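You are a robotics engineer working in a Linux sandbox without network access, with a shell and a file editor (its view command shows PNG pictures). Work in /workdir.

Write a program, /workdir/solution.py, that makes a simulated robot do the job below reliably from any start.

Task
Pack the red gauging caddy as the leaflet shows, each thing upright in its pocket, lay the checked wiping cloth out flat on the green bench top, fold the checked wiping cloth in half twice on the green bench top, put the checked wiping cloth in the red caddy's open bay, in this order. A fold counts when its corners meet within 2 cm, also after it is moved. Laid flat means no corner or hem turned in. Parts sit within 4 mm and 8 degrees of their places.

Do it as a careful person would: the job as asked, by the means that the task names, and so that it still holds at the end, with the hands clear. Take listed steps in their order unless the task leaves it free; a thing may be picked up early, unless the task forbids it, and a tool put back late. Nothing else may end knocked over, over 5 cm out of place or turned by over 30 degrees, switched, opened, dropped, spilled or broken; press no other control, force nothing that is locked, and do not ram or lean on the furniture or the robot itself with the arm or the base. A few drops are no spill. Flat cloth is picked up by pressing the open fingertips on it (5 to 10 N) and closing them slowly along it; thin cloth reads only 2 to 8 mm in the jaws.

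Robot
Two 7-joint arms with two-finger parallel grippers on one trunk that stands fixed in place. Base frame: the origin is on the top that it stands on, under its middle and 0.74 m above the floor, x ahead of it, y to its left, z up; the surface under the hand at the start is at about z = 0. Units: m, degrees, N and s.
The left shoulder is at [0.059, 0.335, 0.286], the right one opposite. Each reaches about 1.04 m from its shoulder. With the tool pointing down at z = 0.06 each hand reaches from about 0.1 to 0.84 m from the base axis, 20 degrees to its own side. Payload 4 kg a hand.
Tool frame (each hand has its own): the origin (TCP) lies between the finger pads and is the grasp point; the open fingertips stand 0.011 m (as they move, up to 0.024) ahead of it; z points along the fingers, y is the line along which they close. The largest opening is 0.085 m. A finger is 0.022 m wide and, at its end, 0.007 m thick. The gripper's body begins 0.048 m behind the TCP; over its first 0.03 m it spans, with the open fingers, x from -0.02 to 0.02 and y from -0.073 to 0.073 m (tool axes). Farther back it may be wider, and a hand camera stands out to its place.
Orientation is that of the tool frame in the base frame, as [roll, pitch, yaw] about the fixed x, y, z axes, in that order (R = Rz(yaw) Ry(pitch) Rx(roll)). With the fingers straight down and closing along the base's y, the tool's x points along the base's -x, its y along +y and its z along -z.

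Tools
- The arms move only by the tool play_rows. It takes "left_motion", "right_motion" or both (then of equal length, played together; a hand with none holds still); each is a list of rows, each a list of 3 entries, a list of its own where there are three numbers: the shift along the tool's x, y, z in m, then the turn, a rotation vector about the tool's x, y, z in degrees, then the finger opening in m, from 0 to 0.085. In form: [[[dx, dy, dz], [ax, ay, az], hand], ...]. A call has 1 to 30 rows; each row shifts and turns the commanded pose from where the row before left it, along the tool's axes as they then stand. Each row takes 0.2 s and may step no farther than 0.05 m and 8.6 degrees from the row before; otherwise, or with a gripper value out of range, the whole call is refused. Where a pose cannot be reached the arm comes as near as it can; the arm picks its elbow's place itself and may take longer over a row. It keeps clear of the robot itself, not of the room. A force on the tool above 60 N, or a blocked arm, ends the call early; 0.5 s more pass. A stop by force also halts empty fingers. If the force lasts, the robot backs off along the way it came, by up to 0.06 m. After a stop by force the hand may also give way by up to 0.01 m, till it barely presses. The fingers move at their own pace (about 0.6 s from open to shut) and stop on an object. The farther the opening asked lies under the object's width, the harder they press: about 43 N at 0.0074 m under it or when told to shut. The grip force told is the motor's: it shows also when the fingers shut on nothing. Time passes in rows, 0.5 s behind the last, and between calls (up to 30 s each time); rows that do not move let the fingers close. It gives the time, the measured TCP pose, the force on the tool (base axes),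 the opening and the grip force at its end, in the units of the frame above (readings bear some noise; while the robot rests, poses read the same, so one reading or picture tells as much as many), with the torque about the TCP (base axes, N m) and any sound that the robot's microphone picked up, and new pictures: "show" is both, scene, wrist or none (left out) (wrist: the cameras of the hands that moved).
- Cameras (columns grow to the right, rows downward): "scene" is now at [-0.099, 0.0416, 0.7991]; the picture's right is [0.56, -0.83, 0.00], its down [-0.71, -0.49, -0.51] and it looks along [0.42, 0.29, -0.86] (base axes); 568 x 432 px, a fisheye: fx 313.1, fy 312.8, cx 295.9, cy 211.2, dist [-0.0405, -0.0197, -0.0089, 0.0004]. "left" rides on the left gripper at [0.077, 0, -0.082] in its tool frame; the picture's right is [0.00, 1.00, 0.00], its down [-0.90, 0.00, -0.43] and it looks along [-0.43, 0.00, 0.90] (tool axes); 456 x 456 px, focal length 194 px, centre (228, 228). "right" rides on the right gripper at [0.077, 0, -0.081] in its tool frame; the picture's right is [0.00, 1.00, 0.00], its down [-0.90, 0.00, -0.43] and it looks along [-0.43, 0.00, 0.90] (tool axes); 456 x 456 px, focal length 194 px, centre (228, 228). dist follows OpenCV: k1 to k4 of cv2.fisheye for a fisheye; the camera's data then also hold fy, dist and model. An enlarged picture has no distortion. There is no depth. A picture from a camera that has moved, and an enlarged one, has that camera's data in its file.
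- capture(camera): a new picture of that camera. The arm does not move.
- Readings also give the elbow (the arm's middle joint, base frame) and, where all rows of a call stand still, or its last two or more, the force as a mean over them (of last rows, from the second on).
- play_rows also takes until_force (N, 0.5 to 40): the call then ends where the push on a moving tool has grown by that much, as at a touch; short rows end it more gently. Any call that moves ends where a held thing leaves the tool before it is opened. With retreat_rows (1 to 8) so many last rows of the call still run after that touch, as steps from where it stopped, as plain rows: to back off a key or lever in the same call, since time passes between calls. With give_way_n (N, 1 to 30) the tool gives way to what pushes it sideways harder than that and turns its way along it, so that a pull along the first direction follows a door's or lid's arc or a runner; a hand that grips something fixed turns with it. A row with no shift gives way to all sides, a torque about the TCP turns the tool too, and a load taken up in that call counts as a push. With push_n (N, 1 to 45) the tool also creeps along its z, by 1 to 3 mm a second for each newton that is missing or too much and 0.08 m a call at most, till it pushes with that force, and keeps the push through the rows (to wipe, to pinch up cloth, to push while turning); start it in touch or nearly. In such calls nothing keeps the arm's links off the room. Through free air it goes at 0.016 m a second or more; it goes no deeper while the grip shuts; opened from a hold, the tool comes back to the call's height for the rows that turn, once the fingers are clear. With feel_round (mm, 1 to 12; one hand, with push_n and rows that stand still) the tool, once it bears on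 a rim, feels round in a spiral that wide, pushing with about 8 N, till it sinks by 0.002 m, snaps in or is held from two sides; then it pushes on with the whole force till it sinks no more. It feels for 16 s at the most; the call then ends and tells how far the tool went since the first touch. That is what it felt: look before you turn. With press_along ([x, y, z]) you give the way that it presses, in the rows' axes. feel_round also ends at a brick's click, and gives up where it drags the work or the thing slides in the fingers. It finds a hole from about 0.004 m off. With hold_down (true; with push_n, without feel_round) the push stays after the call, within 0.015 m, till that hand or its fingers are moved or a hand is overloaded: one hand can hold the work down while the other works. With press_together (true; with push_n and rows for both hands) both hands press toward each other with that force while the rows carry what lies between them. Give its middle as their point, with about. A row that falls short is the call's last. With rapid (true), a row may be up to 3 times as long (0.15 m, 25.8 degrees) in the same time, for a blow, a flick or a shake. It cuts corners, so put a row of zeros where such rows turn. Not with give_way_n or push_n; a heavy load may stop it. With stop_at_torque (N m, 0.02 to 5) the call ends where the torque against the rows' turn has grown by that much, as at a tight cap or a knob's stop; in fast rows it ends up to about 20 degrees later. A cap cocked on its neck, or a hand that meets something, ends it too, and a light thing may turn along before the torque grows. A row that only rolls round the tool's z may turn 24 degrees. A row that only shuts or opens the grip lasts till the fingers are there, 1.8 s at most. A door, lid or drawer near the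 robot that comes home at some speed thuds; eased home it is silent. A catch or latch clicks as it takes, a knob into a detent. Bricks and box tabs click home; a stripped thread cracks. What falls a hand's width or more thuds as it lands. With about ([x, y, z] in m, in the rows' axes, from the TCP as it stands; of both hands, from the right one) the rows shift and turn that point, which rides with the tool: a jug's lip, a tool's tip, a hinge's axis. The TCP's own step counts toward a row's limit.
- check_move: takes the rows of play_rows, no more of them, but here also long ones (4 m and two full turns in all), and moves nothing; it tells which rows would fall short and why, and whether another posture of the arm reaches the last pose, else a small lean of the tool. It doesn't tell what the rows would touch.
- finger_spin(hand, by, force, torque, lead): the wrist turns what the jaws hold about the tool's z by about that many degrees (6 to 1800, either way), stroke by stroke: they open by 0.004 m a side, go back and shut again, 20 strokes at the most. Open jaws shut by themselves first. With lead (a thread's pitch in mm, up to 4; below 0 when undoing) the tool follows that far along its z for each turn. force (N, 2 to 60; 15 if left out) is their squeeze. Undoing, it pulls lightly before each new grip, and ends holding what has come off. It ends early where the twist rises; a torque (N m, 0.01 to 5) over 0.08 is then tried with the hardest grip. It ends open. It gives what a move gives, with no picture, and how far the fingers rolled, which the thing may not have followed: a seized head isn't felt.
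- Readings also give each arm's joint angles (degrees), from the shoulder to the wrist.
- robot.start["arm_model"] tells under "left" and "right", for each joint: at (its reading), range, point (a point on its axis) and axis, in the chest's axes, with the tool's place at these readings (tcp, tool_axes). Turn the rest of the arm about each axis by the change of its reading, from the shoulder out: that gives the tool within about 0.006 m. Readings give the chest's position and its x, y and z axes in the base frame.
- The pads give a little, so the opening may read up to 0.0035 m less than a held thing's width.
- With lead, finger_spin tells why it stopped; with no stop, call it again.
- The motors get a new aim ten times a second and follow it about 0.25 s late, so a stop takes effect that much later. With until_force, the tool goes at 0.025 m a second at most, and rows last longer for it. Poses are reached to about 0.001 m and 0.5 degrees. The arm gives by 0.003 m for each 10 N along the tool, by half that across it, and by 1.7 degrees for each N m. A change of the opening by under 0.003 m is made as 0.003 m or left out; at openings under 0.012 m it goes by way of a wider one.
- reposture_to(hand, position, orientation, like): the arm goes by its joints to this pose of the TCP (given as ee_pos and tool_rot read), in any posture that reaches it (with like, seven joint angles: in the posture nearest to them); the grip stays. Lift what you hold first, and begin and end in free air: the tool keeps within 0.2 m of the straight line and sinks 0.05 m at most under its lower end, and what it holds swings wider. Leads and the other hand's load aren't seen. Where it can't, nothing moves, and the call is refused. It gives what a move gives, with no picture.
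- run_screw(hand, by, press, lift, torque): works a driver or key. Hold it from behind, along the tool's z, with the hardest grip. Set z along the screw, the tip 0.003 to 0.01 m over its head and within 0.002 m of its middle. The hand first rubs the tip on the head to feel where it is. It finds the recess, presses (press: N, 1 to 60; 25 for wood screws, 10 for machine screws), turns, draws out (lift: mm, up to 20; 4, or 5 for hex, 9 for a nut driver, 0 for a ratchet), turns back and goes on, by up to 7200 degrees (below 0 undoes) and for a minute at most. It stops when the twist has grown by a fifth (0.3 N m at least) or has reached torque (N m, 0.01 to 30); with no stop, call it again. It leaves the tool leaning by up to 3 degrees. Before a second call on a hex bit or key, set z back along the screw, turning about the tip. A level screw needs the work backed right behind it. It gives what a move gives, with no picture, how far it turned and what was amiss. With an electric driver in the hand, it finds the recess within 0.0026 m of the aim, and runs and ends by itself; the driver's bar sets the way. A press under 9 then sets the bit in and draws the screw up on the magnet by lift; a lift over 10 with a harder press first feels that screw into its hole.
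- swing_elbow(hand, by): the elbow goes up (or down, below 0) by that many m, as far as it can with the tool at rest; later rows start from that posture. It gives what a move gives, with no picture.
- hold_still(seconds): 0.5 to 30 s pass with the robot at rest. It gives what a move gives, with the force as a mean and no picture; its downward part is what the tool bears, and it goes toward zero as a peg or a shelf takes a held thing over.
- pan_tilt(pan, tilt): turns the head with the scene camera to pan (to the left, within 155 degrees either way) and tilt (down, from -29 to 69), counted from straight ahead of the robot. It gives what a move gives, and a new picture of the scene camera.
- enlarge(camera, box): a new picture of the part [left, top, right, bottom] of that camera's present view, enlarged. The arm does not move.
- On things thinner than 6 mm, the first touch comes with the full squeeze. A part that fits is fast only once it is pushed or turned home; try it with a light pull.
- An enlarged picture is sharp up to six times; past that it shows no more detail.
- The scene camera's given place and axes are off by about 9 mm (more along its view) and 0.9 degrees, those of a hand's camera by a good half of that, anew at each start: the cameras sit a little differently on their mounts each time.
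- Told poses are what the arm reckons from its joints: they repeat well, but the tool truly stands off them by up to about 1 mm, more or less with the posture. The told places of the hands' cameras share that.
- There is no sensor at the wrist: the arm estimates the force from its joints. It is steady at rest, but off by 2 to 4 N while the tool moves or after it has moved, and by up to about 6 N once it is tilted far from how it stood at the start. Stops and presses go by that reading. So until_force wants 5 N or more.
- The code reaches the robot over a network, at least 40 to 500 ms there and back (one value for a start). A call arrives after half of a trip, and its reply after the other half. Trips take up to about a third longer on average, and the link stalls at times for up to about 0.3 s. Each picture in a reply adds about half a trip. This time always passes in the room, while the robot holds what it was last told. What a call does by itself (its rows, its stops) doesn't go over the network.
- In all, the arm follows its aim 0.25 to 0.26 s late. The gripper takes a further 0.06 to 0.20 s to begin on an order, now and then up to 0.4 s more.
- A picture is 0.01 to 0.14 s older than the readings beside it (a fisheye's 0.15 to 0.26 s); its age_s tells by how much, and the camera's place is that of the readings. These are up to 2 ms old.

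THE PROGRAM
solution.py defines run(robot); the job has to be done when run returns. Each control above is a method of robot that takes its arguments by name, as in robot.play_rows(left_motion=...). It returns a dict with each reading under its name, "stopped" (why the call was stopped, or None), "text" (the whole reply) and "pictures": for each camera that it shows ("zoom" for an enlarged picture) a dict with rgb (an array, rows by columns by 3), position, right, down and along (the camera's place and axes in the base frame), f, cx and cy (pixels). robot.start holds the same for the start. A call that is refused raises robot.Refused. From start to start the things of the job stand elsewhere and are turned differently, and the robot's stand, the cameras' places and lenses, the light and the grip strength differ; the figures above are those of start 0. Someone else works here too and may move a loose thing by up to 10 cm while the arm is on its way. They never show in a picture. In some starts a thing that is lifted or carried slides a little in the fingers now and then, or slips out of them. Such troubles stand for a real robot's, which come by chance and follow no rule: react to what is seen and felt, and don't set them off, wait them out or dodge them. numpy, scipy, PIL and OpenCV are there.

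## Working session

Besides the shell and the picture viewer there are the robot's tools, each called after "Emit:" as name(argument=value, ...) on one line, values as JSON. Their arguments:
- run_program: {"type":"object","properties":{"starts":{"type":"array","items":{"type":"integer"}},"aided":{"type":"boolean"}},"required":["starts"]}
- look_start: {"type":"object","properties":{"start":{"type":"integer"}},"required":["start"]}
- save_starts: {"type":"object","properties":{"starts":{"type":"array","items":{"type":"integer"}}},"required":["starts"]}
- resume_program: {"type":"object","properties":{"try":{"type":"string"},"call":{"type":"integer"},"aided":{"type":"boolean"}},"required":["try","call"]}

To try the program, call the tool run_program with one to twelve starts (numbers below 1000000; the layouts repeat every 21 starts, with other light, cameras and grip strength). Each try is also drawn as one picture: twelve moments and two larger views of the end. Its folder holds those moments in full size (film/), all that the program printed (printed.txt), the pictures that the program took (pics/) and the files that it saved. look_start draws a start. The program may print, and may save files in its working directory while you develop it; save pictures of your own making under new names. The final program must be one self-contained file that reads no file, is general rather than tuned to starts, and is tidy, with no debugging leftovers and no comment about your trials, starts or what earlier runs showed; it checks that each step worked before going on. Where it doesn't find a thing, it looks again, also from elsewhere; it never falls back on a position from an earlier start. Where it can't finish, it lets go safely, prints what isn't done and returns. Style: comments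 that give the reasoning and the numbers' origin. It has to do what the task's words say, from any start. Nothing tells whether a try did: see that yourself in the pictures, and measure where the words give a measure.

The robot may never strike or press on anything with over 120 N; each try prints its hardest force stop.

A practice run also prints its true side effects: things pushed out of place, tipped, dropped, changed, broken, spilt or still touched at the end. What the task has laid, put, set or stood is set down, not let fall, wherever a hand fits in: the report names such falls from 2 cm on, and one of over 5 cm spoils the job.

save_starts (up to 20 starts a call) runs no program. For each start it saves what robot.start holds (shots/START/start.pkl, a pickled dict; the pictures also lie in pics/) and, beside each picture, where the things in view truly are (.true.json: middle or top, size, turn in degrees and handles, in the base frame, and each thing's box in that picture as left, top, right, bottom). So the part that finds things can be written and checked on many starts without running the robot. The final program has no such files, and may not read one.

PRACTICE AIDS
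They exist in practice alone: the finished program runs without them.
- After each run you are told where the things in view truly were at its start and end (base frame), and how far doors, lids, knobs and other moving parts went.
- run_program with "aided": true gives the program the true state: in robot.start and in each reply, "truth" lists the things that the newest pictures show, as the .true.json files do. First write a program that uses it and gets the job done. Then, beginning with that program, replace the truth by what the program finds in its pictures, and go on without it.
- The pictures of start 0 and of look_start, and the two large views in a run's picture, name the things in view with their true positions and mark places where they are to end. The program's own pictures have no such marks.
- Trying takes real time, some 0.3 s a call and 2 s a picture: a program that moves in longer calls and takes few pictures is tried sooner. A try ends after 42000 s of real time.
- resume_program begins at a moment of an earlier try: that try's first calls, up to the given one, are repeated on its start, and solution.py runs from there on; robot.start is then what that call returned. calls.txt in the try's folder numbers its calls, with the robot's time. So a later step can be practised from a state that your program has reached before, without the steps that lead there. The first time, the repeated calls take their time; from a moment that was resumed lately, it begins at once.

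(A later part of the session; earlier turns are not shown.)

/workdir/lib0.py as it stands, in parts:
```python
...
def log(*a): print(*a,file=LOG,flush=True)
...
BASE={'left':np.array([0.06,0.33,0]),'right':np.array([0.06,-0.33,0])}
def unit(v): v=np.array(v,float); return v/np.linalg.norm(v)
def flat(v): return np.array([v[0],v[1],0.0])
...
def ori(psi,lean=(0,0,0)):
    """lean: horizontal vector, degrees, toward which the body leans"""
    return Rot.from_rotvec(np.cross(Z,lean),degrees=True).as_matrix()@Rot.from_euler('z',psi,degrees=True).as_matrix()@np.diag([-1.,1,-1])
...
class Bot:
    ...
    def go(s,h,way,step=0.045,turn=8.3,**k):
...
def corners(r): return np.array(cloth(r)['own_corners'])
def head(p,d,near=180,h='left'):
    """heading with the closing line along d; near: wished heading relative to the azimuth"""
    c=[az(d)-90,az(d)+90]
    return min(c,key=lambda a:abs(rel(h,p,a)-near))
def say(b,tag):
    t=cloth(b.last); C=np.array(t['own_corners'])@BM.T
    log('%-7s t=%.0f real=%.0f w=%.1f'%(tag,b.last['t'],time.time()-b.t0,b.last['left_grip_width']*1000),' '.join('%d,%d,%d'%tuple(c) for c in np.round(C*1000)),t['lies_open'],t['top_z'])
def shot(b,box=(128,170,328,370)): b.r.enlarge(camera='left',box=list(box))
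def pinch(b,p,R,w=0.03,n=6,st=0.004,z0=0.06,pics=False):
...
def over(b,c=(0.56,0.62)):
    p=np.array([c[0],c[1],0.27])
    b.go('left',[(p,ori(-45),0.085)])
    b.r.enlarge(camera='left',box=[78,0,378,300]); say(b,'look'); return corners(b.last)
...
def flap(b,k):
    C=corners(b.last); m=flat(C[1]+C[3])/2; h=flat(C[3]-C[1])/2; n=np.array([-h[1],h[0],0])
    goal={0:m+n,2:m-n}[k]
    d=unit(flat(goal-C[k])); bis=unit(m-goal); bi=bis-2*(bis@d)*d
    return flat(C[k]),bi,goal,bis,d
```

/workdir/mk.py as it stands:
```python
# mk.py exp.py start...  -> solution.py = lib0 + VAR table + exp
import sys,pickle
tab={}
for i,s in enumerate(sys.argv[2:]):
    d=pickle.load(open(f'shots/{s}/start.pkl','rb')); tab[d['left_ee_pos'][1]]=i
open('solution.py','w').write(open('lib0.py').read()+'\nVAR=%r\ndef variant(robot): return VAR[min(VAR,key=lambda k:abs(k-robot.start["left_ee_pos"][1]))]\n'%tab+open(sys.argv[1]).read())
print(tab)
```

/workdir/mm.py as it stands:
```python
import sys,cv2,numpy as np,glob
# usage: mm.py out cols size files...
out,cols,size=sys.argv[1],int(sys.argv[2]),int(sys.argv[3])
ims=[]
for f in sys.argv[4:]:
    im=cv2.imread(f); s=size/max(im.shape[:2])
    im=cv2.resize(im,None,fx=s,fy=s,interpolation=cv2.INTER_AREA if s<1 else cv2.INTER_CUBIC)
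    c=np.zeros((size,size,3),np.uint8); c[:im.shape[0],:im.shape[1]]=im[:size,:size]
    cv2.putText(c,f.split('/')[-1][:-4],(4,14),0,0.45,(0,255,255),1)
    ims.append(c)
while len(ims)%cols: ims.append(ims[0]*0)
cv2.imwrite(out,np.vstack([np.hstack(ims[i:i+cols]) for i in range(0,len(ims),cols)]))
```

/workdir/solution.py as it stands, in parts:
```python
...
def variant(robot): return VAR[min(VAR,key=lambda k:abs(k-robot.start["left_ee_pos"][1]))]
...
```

View /tmp/a.png

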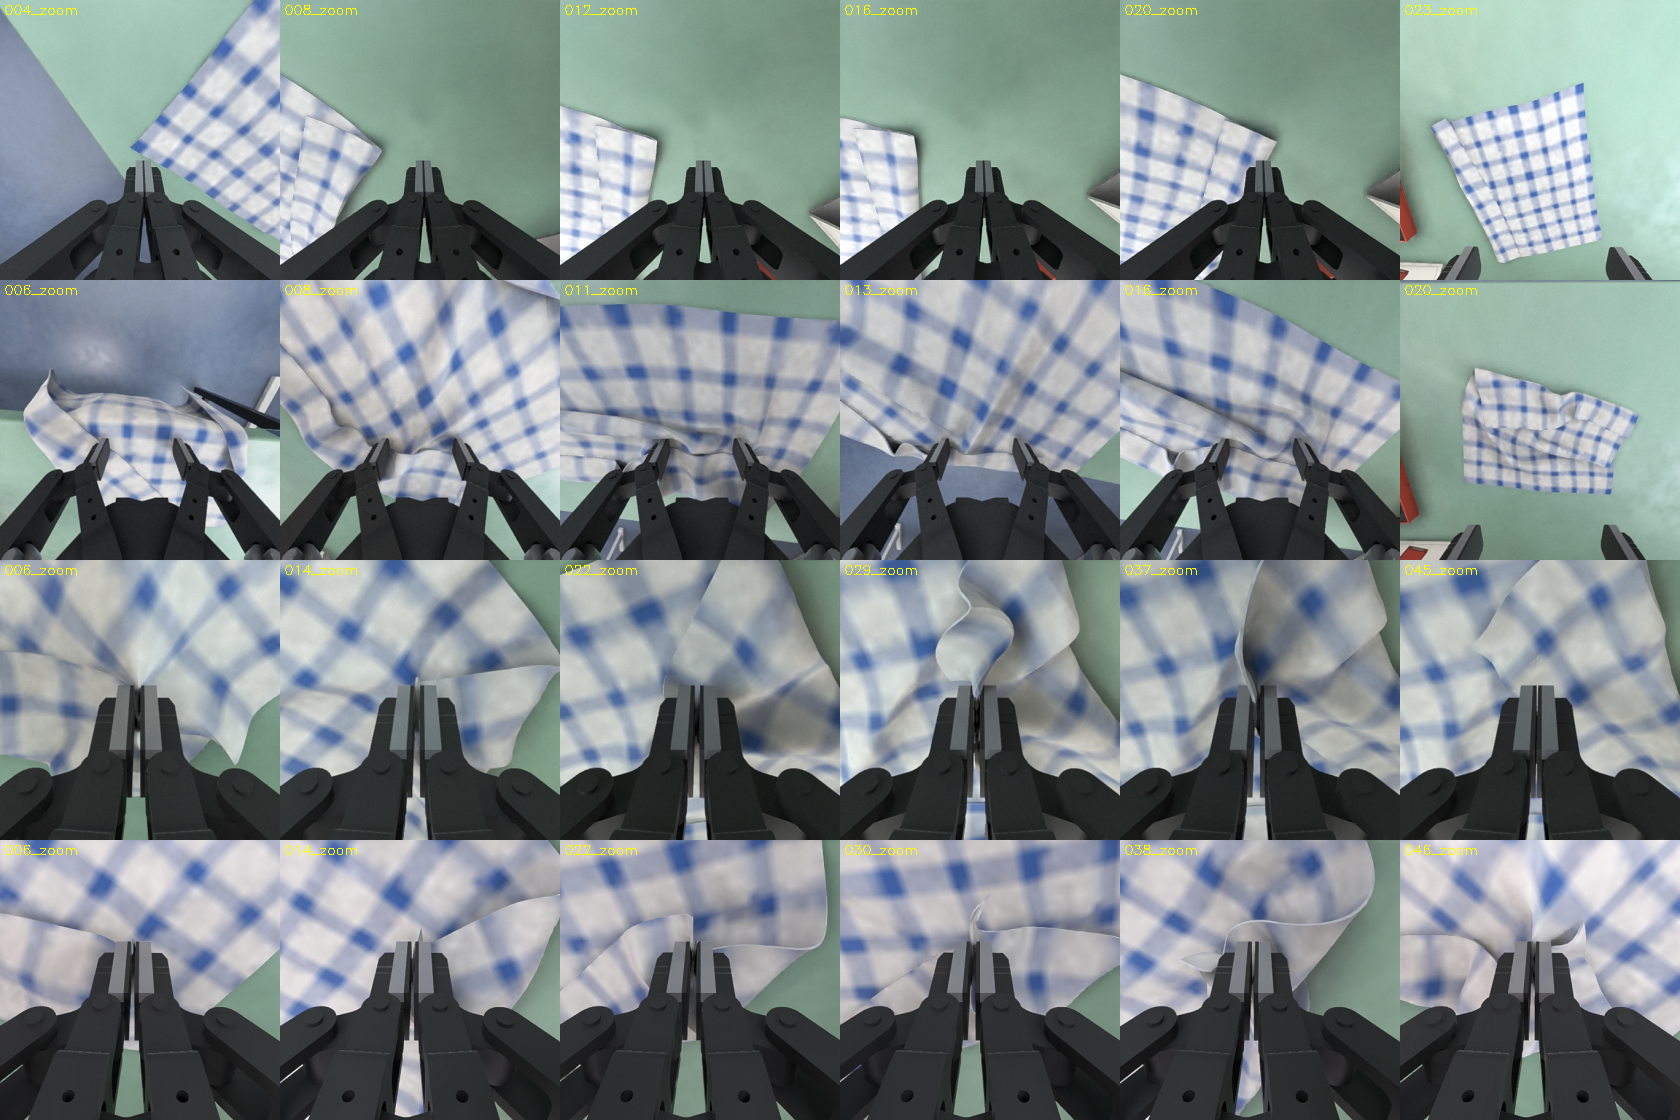

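```bash
cd /workdir; cat >> lib0.py <<'E'
def reach_lean(p,extra=0.0):
    """lean toward the base that keeps the wrist within 0.70 m"""
    d=flat(p-BASE['left']); r=np.linalg.norm(d)
    return -d/r*np.degrees(np.arcsin(np.clip((r-0.69+extra)/0.31,0,0.6)))
def stroke(b,p,d,L=0.12,h=0.005):
    R=ori(head(p,d,200)); h+=0.024
    b.go('left',[(p+Z*0.07,R,0),(p+Z*h,R,0)]); b.go('left',[(p+Z*h+d*L,R,0),(p+Z*0.07+d*(L+0.01),R,0)],step=0.015); say(b,'stroke')
def open_flaps(b):
    for i in range(3):
        c,bi,goal,bis,d=flap(b,0); L=np.linalg.norm(goal-c)
        if L<0.04: break
        stroke(b,c+bi*0.02+d*max(0,L/2-0.065),d)
    for a,c2,th,w in[(12,14,90,32),(14,14,45,36),(12,12,0,30),(8,18,90,30),(12,12,90,30)]:
        C=corners(b.last); c=flat(C[2]); e1=unit(flat(C[1]-C[2])); e2=np.cross(Z,e1)
        _,bi,goal,bis,dd=flap(b,2)
        p=c+e1*a/1000+e2*c2/1000; d=e1*np.cos(np.radians(th))+e2*np.sin(np.radians(th))
        R=ori(head(p,d,200)); pinch(b,p,R,w/1000,6,0.009,z0=0.04); C1=corners(b.last)
        b.go('left',[(p+Z*0.075+dd*0.015,R,0)],step=0.02); C2=corners(b.last); shot(b,(60,60,396,396))
        mv=np.linalg.norm(C2[3]-C1[3])
        log('TRY',(a,c2,th,w),'lifted w %.1f corner z %.0f; c3 moved %.0f'%(b.last['left_grip_width']*1000,C2[2,2]*1000,mv*1000))
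        if C2[2,2]>0.02 and mv<0.006:
            q=goal+bis*0.012
            b.go('left',[((p+q)/2+Z*0.085,R,0),(q-dd*0.04+Z*0.06,R,0),(q+Z*0.034,R,0)],step=0.02); say(b,'end')
            b.go('left',[(q+Z*0.034,R,0.04),(q+Z*0.08,R,0.04)],step=0.02); say(b,'let go'); return
        b.go('left',[(p+Z*0.03,R,0),(p+Z*0.03,R,0.04),(p+Z*0.06,R,0.04)],step=0.02)
def gaps(b,tag):
    C=corners(b.last); log(tag,'gaps',{(i,j):int(np.linalg.norm(C[i]-C[j])*1000) for i in range(4) for j in range(i) if np.linalg.norm(C[i]-C[j])<0.15})
def arc(b,p,q,h,psi,l1=None,n=8,step=0.025,zend=0.008,rapid=False,w=0.03):
    way=[]
    for i in range(1,n+1):
        a=np.pi*i/n; s=(1-np.cos(a))/2; t=flat(p+(q-p)*s)
        R=ori(psi,reach_lean(t)+(0 if l1 is None else l1*s))
        way.append((t+Z*(h*np.sin(a)**0.7+zend*s+0.002)-R[:,2]*0.024,R,None))
    if rapid: b.go('left',way,step=0.15,turn=25,rapid=True)
    else:
        b.go('left',way[:n//2],step=step); say(b,'mid'); shot(b,(0,0,456,456))
        b.go('left',way[n//2:],step=step)
    say(b,'end'); shot(b,(0,0,456,456))
    e,R1,_=way[-1]
    b.go('left',[(e,R1,w),(e-R1[:,2]*0.06,R1,w)],step=0.02); say(b,'let go')
E
cat > e3.py <<'E'
def run(robot):
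    b=Bot(robot); v=variant(robot); say(b,'start')
    open_flaps(b); C=over(b)
    # fold right edge (2,3) onto left edge (1,0)
    a=flat(C[2]+C[3])/2; c=flat(C[0]+C[1])/2; d=unit(c-a)
    if v in(0,1,2,3):
        p=a+d*0.016; psi=head(p,d,180); pinch(b,p,ori(psi,reach_lean(p)),0.04,6,0.009,z0=0.04)
        arc(b,p,c-d*0.012,[0.025,0.06,0.12,0.12][v],psi,rapid=v==3,n=4 if v==3 else 8); gaps(b,'F1'); over(b)
    else:
        for k,j,o in((2,1,3),(3,0,2)):
            C=corners(b.last); e=unit(flat(C[o]-C[k])); 
            if k==2: n=d
            else: n=np.cross(Z,e)*np.sign(np.cross(Z,e)@d)
            p=flat(C[k])+e*0.013+n*0.014; psi=head(p,n,180)
            pinch(b,p,ori(psi,reach_lean(p)),0.034,6,0.009,z0=0.04)
            e=unit(flat(C[0]-C[1]))*(1 if k==2 else -1)
            arc(b,p,flat(C[j])+e*0.013-d*0.01,[0.04,0.12][v-4],psi); gaps(b,'F1')
            over(b)
E
python3 mk.py e3.py 0 11 15 8 1 17
```

```text
{0.5481: 0, 0.5729: 1, 0.5835: 2, 0.616: 3, 0.5193: 4, 0.4906: 5}
```

Emit:
run_program(starts=[0,11,15,8,1,17], aided=true)

```text
start 0: the program ran to its end; ended at 52 s after 23 calls; force stops 0; side effects: none; picture: runs/009_start0/film.png
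truly, at the start (base frame, m): dip bottle middle [0.298, 0.128, 0.048], turned -137.0 degrees; dip bottle middle [0.243, 0.079, 0.048], turned -117.0 degrees; dip tape middle [0.052, 0.214, 0.032], turned -108.0 degrees; water paste tub middle [0.218, -0.088, 0.026], turned 87.0 degrees; fuel paste tub middle [0.141, 0.153, 0.029], turned -145.0 degrees; dip weight middle [0.173, 0.233, 0.044], turned -79.0 degrees; safety torch middle [0.194, 0.035, 0.048], turned 150.0 degrees; cased thermometer middle [0.117, -0.018, 0.072], turned -135.0 degrees; checked wiping cloth middle [0.543, 0.629, 0.004], its own corners [[0.499, 0.669, 0.002], [0.331, 0.567, 0.014], [0.634, 0.62, 0.002], [0.751, 0.679, 0.001]], 69% lying open; green bench top top [0.403, 0.304, 0.0], turned -135.0 degrees; red caddy's open bay top [0.218, 0.425, 0.004], turned -135.0 degrees; leaflet middle [0.519, 0.106, 0.133], turned -142.0 degrees; gauging caddy middle [0.269, 0.375, 0.019], turned -135.0 degrees
truly, at the end (base frame, m): dip bottle middle [0.298, 0.128, 0.048], turned -137.0 degrees; dip bottle middle [0.243, 0.079, 0.048], turned -117.0 degrees; dip tape middle [0.052, 0.214, 0.032], turned -108.0 degrees; water paste tub middle [0.218, -0.088, 0.026], turned 87.0 degrees; fuel paste tub middle [0.141, 0.153, 0.029], turned -145.0 degrees; dip weight middle [0.173, 0.233, 0.044], turned -79.0 degrees; safety torch middle [0.194, 0.035, 0.048], turned 150.0 degrees; cased thermometer middle [0.117, -0.018, 0.072], turned -135.0 degrees; checked wiping cloth middle [0.471, 0.731, 0.008], its own corners [[0.475, 0.9, 0.002], [0.334, 0.675, 0.029], [0.547, 0.676, 0.001], [0.543, 0.739, 0.005]], 42% lying open; green bench top top [0.403, 0.304, 0.0], turned -135.0 degrees;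 red caddy's open bay top [0.218, 0.425, 0.004], turned -135.0 degrees; leaflet middle [0.519, 0.106, 0.133], turned -142.0 degrees; gauging caddy middle [0.269, 0.375, 0.019], turned -135.0 degrees

start 11: the program ran to its end; ended at 46 s after 21 calls; force stops 0; side effects: none; picture: runs/009_start11/film.png
truly, at the start (base frame, m): dip bottle middle [0.293, 0.136, 0.048], turned 113.0 degrees; dip bottle middle [0.033, 0.1, 0.048], turned -54.0 degrees; dip tape middle [0.269, 0.01, 0.032], turned 86.0 degrees; water paste tub middle [0.119, 0.221, 0.026], turned -74.0 degrees; fuel paste tub middle [0.194, 0.11, 0.029], turned 120.0 degrees; dip weight middle [0.218, 0.171, 0.044], turned 165.0 degrees; safety torch middle [0.227, -0.073, 0.048], turned 21.0 degrees; cased thermometer middle [0.117, -0.018, 0.072], turned -135.0 degrees; checked wiping cloth middle [0.553, 0.616, 0.004], its own corners [[0.51, 0.656, 0.002], [0.341, 0.554, 0.014], [0.644, 0.607, 0.002], [0.761, 0.666, 0.001]], 69% lying open; green bench top top [0.403, 0.304, 0.0], turned -135.0 degrees; red caddy's open bay top [0.218, 0.425, 0.004], turned -135.0 degrees; leaflet middle [0.563, 0.16, 0.133], turned -132.0 degrees; gauging caddy middle [0.269, 0.375, 0.019], turned -135.0 degrees
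truly, at the end (base frame, m): dip bottle middle [0.293, 0.136, 0.048], turned 113.0 degrees; dip bottle middle [0.033, 0.1, 0.048], turned -54.0 degrees; dip tape middle [0.269, 0.01, 0.032], turned 86.0 degrees; water paste tub middle [0.119, 0.221, 0.026], turned -74.0 degrees; fuel paste tub middle [0.194, 0.11, 0.029], turned 120.0 degrees; dip weight middle [0.218, 0.171, 0.044], turned 165.0 degrees; safety torch middle [0.227, -0.073, 0.048], turned 21.0 degrees; cased thermometer middle [0.117, -0.018, 0.072], turned -135.0 degrees; checked wiping cloth middle [0.493, 0.659, 0.005], its own corners [[0.523, 0.82, 0.001], [0.371, 0.62, 0.004], [0.532, 0.611, 0.02], [0.559, 0.692, 0.004]], 41% lying open; green bench top top [0.403, 0.304, 0.0], turned -135.0 degrees; red caddy's open bay top [0.218, 0.425, 0.004], turned -135.0 degrees; leaflet middle [0.563, 0.16, 0.133], turned -132.0 degrees

start 15: the program ran to its end; ended at 50 s after 21 calls; force stops 0; side effects: none; picture: runs/009_start15/film.png
truly, at the start (base frame, m): dip bottle middle [0.144, 0.283, 0.048], turned -111.0 degrees; dip bottle middle [0.151, -0.139, 0.048], turned 76.0 degrees; dip tape middle [0.057, 0.176, 0.032], turned -18.0 degrees; water paste tub middle [0.194, 0.19, 0.026], turned 51.0 degrees; fuel paste tub middle [0.253, -0.045, 0.029], turned 27.0 degrees; dip weight middle [0.279, 0.136, 0.044], turned 41.0 degrees; safety torch middle [0.202, 0.045, 0.048], turned 47.0 degrees; cased thermometer middle [0.117, -0.018, 0.072], turned -135.0 degrees; checked wiping cloth middle [0.554, 0.628, 0.004], its own corners [[0.506, 0.661, 0.002], [0.352, 0.539, 0.014], [0.646, 0.632, 0.002], [0.754, 0.705, 0.001]], 70% lying open; green bench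 top top [0.403, 0.304, 0.0], turned -135.0 degrees; red caddy's open bay top [0.218, 0.425, 0.004], turned -135.0 degrees; leaflet middle [0.514, 0.101, 0.133], turned -138.0 degrees; gauging caddy middle [0.269, 0.375, 0.019], turned -135.0 degrees
truly, at the end (base frame, m): dip bottle middle [0.144, 0.283, 0.048], turned -111.0 degrees; dip bottle middle [0.151, -0.139, 0.048], turned 76.0 degrees; dip tape middle [0.057, 0.176, 0.032], turned -18.0 degrees; water paste tub middle [0.194, 0.19, 0.026], turned 51.0 degrees; fuel paste tub middle [0.253, -0.045, 0.029], turned 27.0 degrees; dip weight middle [0.279, 0.136, 0.044], turned 41.0 degrees; safety torch middle [0.202, 0.045, 0.048], turned 47.0 degrees; cased thermometer middle [0.117, -0.018, 0.072], turned -135.0 degrees; checked wiping cloth middle [0.476, 0.652, 0.005], its own corners [[0.494, 0.823, 0.004], [0.342, 0.554, 0.001], [0.496, 0.587, 0.021], [0.504, 0.657, 0.004]], 44% lying open; green bench top top [0.403, 0.304, 0.0], turned -135.0 degrees; red caddy's open bay top [0.218, 0.425, 0.004], turned -135.0 degrees; leaflet middle [0.514, 0.101, 0.133], turned -138.0 degrees; gauging caddy middle [0.269, 0.375, 0.019], turned -135.0 degrees

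start 8: the program ran to its end; ended at 41 s after 19 calls; force stops 0; side effects: none; picture: runs/009_start8/film.png
truly, at the start (base frame, m): dip bottle middle [0.221, -0.088, 0.048], turned 107.0 degrees; dip bottle middle [0.236, 0.177, 0.048], turned -45.0 degrees; dip tape middle [0.093, 0.098, 0.032], turned -76.0 degrees; water paste tub middle [0.053, 0.197, 0.026], turned 164.0 degrees; fuel paste tub middle [0.167, 0.083, 0.029], turned 156.0 degrees; dip weight middle [0.187, 0.143, 0.044], turned -135.0 degrees; safety torch middle [0.299, 0.118, 0.048], turned 141.0 degrees; cased thermometer middle [0.117, -0.018, 0.072], turned -135.0 degrees; checked wiping cloth middle [0.547, 0.611, 0.004], its own corners [[0.497, 0.641, 0.002], [0.351, 0.508, 0.014], [0.639, 0.62, 0.002], [0.742, 0.7, 0.001]], 70% lying open; green bench top top [0.403, 0.304, 0.0], turned -135.0 degrees; red caddy's open bay top [0.218, 0.425, 0.004], turned -135.0 degrees; leaflet middle [0.462, 0.079, 0.133], turned -138.0 degrees; gauging caddy middle [0.269, 0.375, 0.019], turned -135.0 degrees
truly, at the end (base frame, m): dip bottle middle [0.221, -0.088, 0.048], turned 107.0 degrees; dip bottle middle [0.236, 0.177, 0.048], turned -45.0 degrees; dip tape middle [0.093, 0.098, 0.032], turned -76.0 degrees; water paste tub middle [0.053, 0.197, 0.026], turned 164.0 degrees; fuel paste tub middle [0.167, 0.083, 0.029], turned 156.0 degrees; dip weight middle [0.187, 0.143, 0.044], turned -135.0 degrees; safety torch middle [0.299, 0.118, 0.048], turned 141.0 degrees; cased thermometer middle [0.117, -0.018, 0.072], turned -135.0 degrees; checked wiping cloth middle [0.487, 0.627, 0.005], its own corners [[0.476, 0.788, 0.001], [0.377, 0.558, 0.007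], [0.548, 0.616, 0.018], [0.52, 0.661, 0.004]], 41% lying open; green bench top top [0.403, 0.304, 0.0], turned -135.0 degrees; red caddy's open bay top [0.218, 0.425, 0.004], turned -135.0 degrees; leaflet middle [0.462, 0.079, 0.133], turned -138.0 degrees; gauging caddy middle [0.269, 0.375, 0.019], turned -135.0 degrees

start 1: the program ran to its end; ended at 73 s after 31 calls; force stops 0; side effects: none; picture: runs/009_start1/film.png
truly, at the start (base frame, m): dip bottle middle [0.311, 0.118, 0.048], turned -59.0 degrees; dip bottle middle [0.179, -0.044, 0.048], turned -111.0 degrees; dip tape middle [0.153, 0.183, 0.032], turned 154.0 degrees; water paste tub middle [0.243, 0.081, 0.026], turned 42.0 degrees; fuel paste tub middle [0.04, 0.237, 0.029], turned -153.0 degrees; dip weight middle [0.225, 0.148, 0.044], turned -175.0 degrees; safety torch middle [0.179, 0.099, 0.048], turned 155.0 degrees; cased thermometer middle [0.117, -0.018, 0.072], turned -135.0 degrees; checked wiping cloth middle [0.512, 0.63, 0.004], its own corners [[0.464, 0.663, 0.002], [0.312, 0.537, 0.014], [0.604, 0.635, 0.002], [0.711, 0.711, 0.001]], 69% lying open; green bench top top [0.403, 0.304, 0.0], turned -135.0 degrees; red caddy's open bay top [0.218, 0.425, 0.004], turned -135.0 degrees; leaflet middle [0.533, 0.13, 0.133], turned -134.0 degrees; gauging caddy middle [0.269, 0.375, 0.019], turned -135.0 degrees
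truly, at the end (base frame, m): dip bottle middle [0.311, 0.118, 0.048], turned -59.0 degrees; dip bottle middle [0.179, -0.044, 0.048], turned -111.0 degrees; dip tape middle [0.153, 0.183, 0.032], turned 154.0 degrees; water paste tub middle [0.243, 0.081, 0.026], turned 42.0 degrees; fuel paste tub middle [0.04, 0.237, 0.029], turned -153.0 degrees; dip weight middle [0.225, 0.148, 0.044], turned -175.0 degrees; safety torch middle [0.179, 0.099, 0.048], turned 155.0 degrees; cased thermometer middle [0.117, -0.018, 0.072], turned -135.0 degrees; checked wiping cloth middle [0.414, 0.682, 0.004], its own corners [[0.427, 0.841, 0.001], [0.321, 0.614, 0.003], [0.286, 0.635, 0.001], [0.42, 0.858, 0.016]], 49% lying open; green bench top top [0.403, 0.304, 0.0], turned -135.0 degrees; red caddy's open bay top [0.218, 0.425, 0.004], turned -135.0 degrees; leaflet middle [0.533, 0.13, 0.133], turned -134.0 degrees; gauging caddy middle [0.269, 0.375, 0.019], turned -135.0 degrees

start 17: the program ran to its end; ended at 58 s after 31 calls; force stops 0; side effects: none; picture: runs/009_start17/film.png
truly, at the start (base frame, m): dip bottle middle [0.254, 0.161, 0.048], turned -105.0 degrees; dip bottle middle [0.131, 0.076, 0.048], turned 149.0 degrees; dip tape middle [0.229, -0.015, 0.032], turned 49.0 degrees; water paste tub middle [0.11, 0.185, 0.026], turned -101.0 degrees; fuel paste tub middle [0.192, 0.121, 0.029], turned -144.0 degrees; dip weight middle [0.142, 0.275, 0.044], turned -171.0 degrees; safety torch middle [0.13, -0.147, 0.048], turned -151.0 degrees; cased thermometer middle [0.117, -0.018, 0.072], turned -135.0 degrees; checked wiping cloth middle [0.515, 0.634, 0.004], its own corners [[0.467, 0.667, 0.002], [0.315, 0.542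, 0.014], [0.606, 0.639, 0.002], [0.714, 0.715, 0.001]], 70% lying open; green bench top top [0.403, 0.304, 0.0], turned -135.0 degrees; red caddy's open bay top [0.218, 0.425, 0.004], turned -135.0 degrees; leaflet middle [0.524, 0.15, 0.133], turned -139.0 degrees; gauging caddy middle [0.269, 0.375, 0.019], turned -135.0 degrees
truly, at the end (base frame, m): dip bottle middle [0.254, 0.161, 0.048], turned -105.0 degrees; dip bottle middle [0.131, 0.076, 0.048], turned 149.0 degrees; dip tape middle [0.229, -0.015, 0.032], turned 49.0 degrees; water paste tub middle [0.11, 0.185, 0.026], turned -101.0 degrees; fuel paste tub middle [0.192, 0.121, 0.029], turned -144.0 degrees; dip weight middle [0.142, 0.275, 0.044], turned -171.0 degrees; safety torch middle [0.13, -0.147, 0.048], turned -151.0 degrees; cased thermometer middle [0.117, -0.018, 0.072], turned -135.0 degrees; checked wiping cloth middle [0.408, 0.696, 0.002], its own corners [[0.437, 0.858, 0.001], [0.288, 0.581, 0.001], [0.246, 0.625, 0.007], [0.423, 0.879, 0.0]], 57% lying open; green bench top top [0.403, 0.304, 0.0], turned -135.0 degrees; red caddy's open bay top [0.218, 0.425, 0.004], turned -135.0 degrees; leaflet middle [0.524, 0.15, 0.133], turned -139.0 degrees; gauging caddy middle [0.269, 0.375, 0.019], turned -135.0 degrees
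```

```bash
cd /workdir; F=""; for s in 0 11 15 8 1 17; do R=$(ls -d runs/*_start$s | tail -1); echo $R; grep -v '^start\|^end\|^mid\|^let' $R/log.txt | cut -c1-130; F="$F $(ls $R/pics/*zoom.png | tail -4)"; done; python3 mm.py /tmp/a.png 8 230 $F
```

```text
runs/009_start0
stroke  t=8 real=51 w=0.0 931,236,55 680,237,9 914,42,2 1034,-8,1 0.75 0.055
left SHORT at [0.4852 0.9291 0.0296] err [ 0.002  -0.0456 -0.0404] q [-54.8, 85.6, -11.4, 1.0, 11.4, 93.1, 50.9]
stroke  t=12 real=78 w=0.0 984,291,2 680,239,10 914,42,2 1034,-8,1 0.78 0.021
  pinch w 0.032 n 6 st 0.009 touch 0.0021 end z 0.0259 F 5.1 -> 1.6 mm 
TRY (12, 14, 90, 32) lifted w 1.6 corner z 39; c3 moved 1
look    t=29 real=201 w=85.1 977,257,2 731,243,3 740,-56,32 999,-49,1 0.86 0.032
  pinch w 0.040 n 6 st 0.009 touch 0.0012 end z 0.0254 F 5.8 -> 2.3 mm 
F1 gaps {(3, 2): 63}
look    t=52 real=389 w=85.1 972,301,2 713,241,29 865,91,1 907,139,5 0.42 0.049
runs/009_start11
stroke  t=8 real=46 w=0.0 950,251,1 651,177,8 896,-5,2 1018,-50,1 0.78 0.021
  pinch w 0.032 n 6 st 0.009 touch 0.0024 end z 0.0261 F 6.1 -> 1.6 mm 
TRY (12, 14, 90, 32) lifted w 1.6 corner z 41; c3 moved 1
look    t=24 real=160 w=85.1 943,216,1 699,182,2 704,-130,33 987,-91,1 0.88 0.034
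  pinch w 0.040 n 6 st 0.009 touch 0.0008 end z 0.0251 F 6.1 -> 5.3 mm 
F1 gaps {(3, 0): 133, (3, 2): 86}
look    t=45 real=325 w=85.1 950,210,1 701,176,4 808,56,20 885,94,4 0.41 0.035
runs/009_start15
stroke  t=8 real=50 w=0.0 930,271,4 644,161,9 910,9,2 1037,-21,1 0.78 0.021
  pinch w 0.032 n 6 st 0.009 touch 0.0022 end z 0.0259 F 6.5 -> 2.4 mm 
TRY (12, 14, 90, 32) lifted w 2.4 corner z 45; c3 moved 1
look    t=25 real=170 w=85.3 928,242,4 629,156,1 727,-139,22 1013,-54,1 0.97 0.022
  pinch w 0.040 n 6 st 0.009 touch 0.0012 end z 0.0249 F 6.8 -> 2.7 mm 
F1 gaps {(3, 2): 72}
look    t=49 real=354 w=85.3 931,233,4 634,150,1 766,64,21 821,108,4 0.44 0.027
runs/009_start8
stroke  t=8 real=44 w=0.0 888,256,1 613,120,10 892,-8,2 1020,-26,1 0.78 0.021
  pinch w 0.032 n 6 st 0.009 touch 0.0025 end z 0.0265 F 6.0 -> 2.4 mm 
TRY (12, 14, 90, 32) lifted w 2.4 corner z 45; c3 moved 1
look    t=23 real=157 w=85.2 887,227,1 658,137,3 745,-164,23 1003,-59,1 0.89 0.023
  pinch w 0.040 n 6 st 0.009 touch 0.0013 end z 0.0253 F 5.4 -> 3.1 mm 
F1 gaps {(3, 0): 134, (3, 2): 54}
look    t=41 real=288 w=85.2 894,221,1 661,128,7 823,48,18 835,100,4 0.41 0.046
runs/009_start1
stroke  t=8 real=46 w=0.0 907,314,-8 620,204,9 887,54,2 1013,25,1 0.78 0.021
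  pinch w 0.032 n 6 st 0.009 touch 0.0024 end z 0.0263 F 6.2 -> 2.3 mm 
TRY (12, 14, 90, 32) lifted w 2.3 corner z 45; c3 moved 1
look    t=29 real=206 w=85.3 904,287,1 667,220,4 727,-88,23 992,-8,1 0.89 0.023
  pinch w 0.034 n 6 st 0.009 touch 0.0020 end z 0.0260 F 6.5 -> 2.3 mm 
F1 gaps {(2, 1): 31}
look    t=47 real=348 w=84.7 898,274,1 663,206,2 673,226,23 827,28,2 0.49 0.03
  pinch w 0.034 n 6 st 0.009 touch 0.0017 end z 0.0255 F 7.0 -> 2.3 mm 
F1 gaps {(2, 1): 40, (3, 0): 23}
look    t=73 real=519 w=85.3 897,293,1 661,207,3 651,247,1 904,310,16 0.49 0.028
runs/009_start17
stroke  t=8 real=47 w=0.0 912,311,38 631,219,9 896,66,2 1023,35,1 0.78 0.038
  pinch w 0.032 n 6 st 0.009 touch 0.0028 end z 0.0268 F 5.9 -> 2.0 mm 
TRY (12, 14, 90, 32) lifted w 2.0 corner z 45; c3 moved 4
look    t=23 real=166 w=84.8 917,301,1 619,218,1 711,-83,15 1003,1,1 0.98 0.015
  pinch w 0.034 n 6 st 0.009 touch 0.0018 end z 0.0259 F 6.0 -> 2.3 mm 
F1 gaps {(2, 1): 27}
look    t=39 real=290 w=85.1 911,287,1 612,206,1 610,231,11 828,35,1 0.53 0.025
  pinch w 0.034 n 6 st 0.009 touch 0.0020 end z 0.0260 F 5.8 -> 2.3 mm 
F1 gaps {(2, 1): 61, (3, 0): 25}
look    t=58 real=412 w=85.1 916,298,1 614,207,1 616,268,7 921,322,0 0.57 0.016
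```

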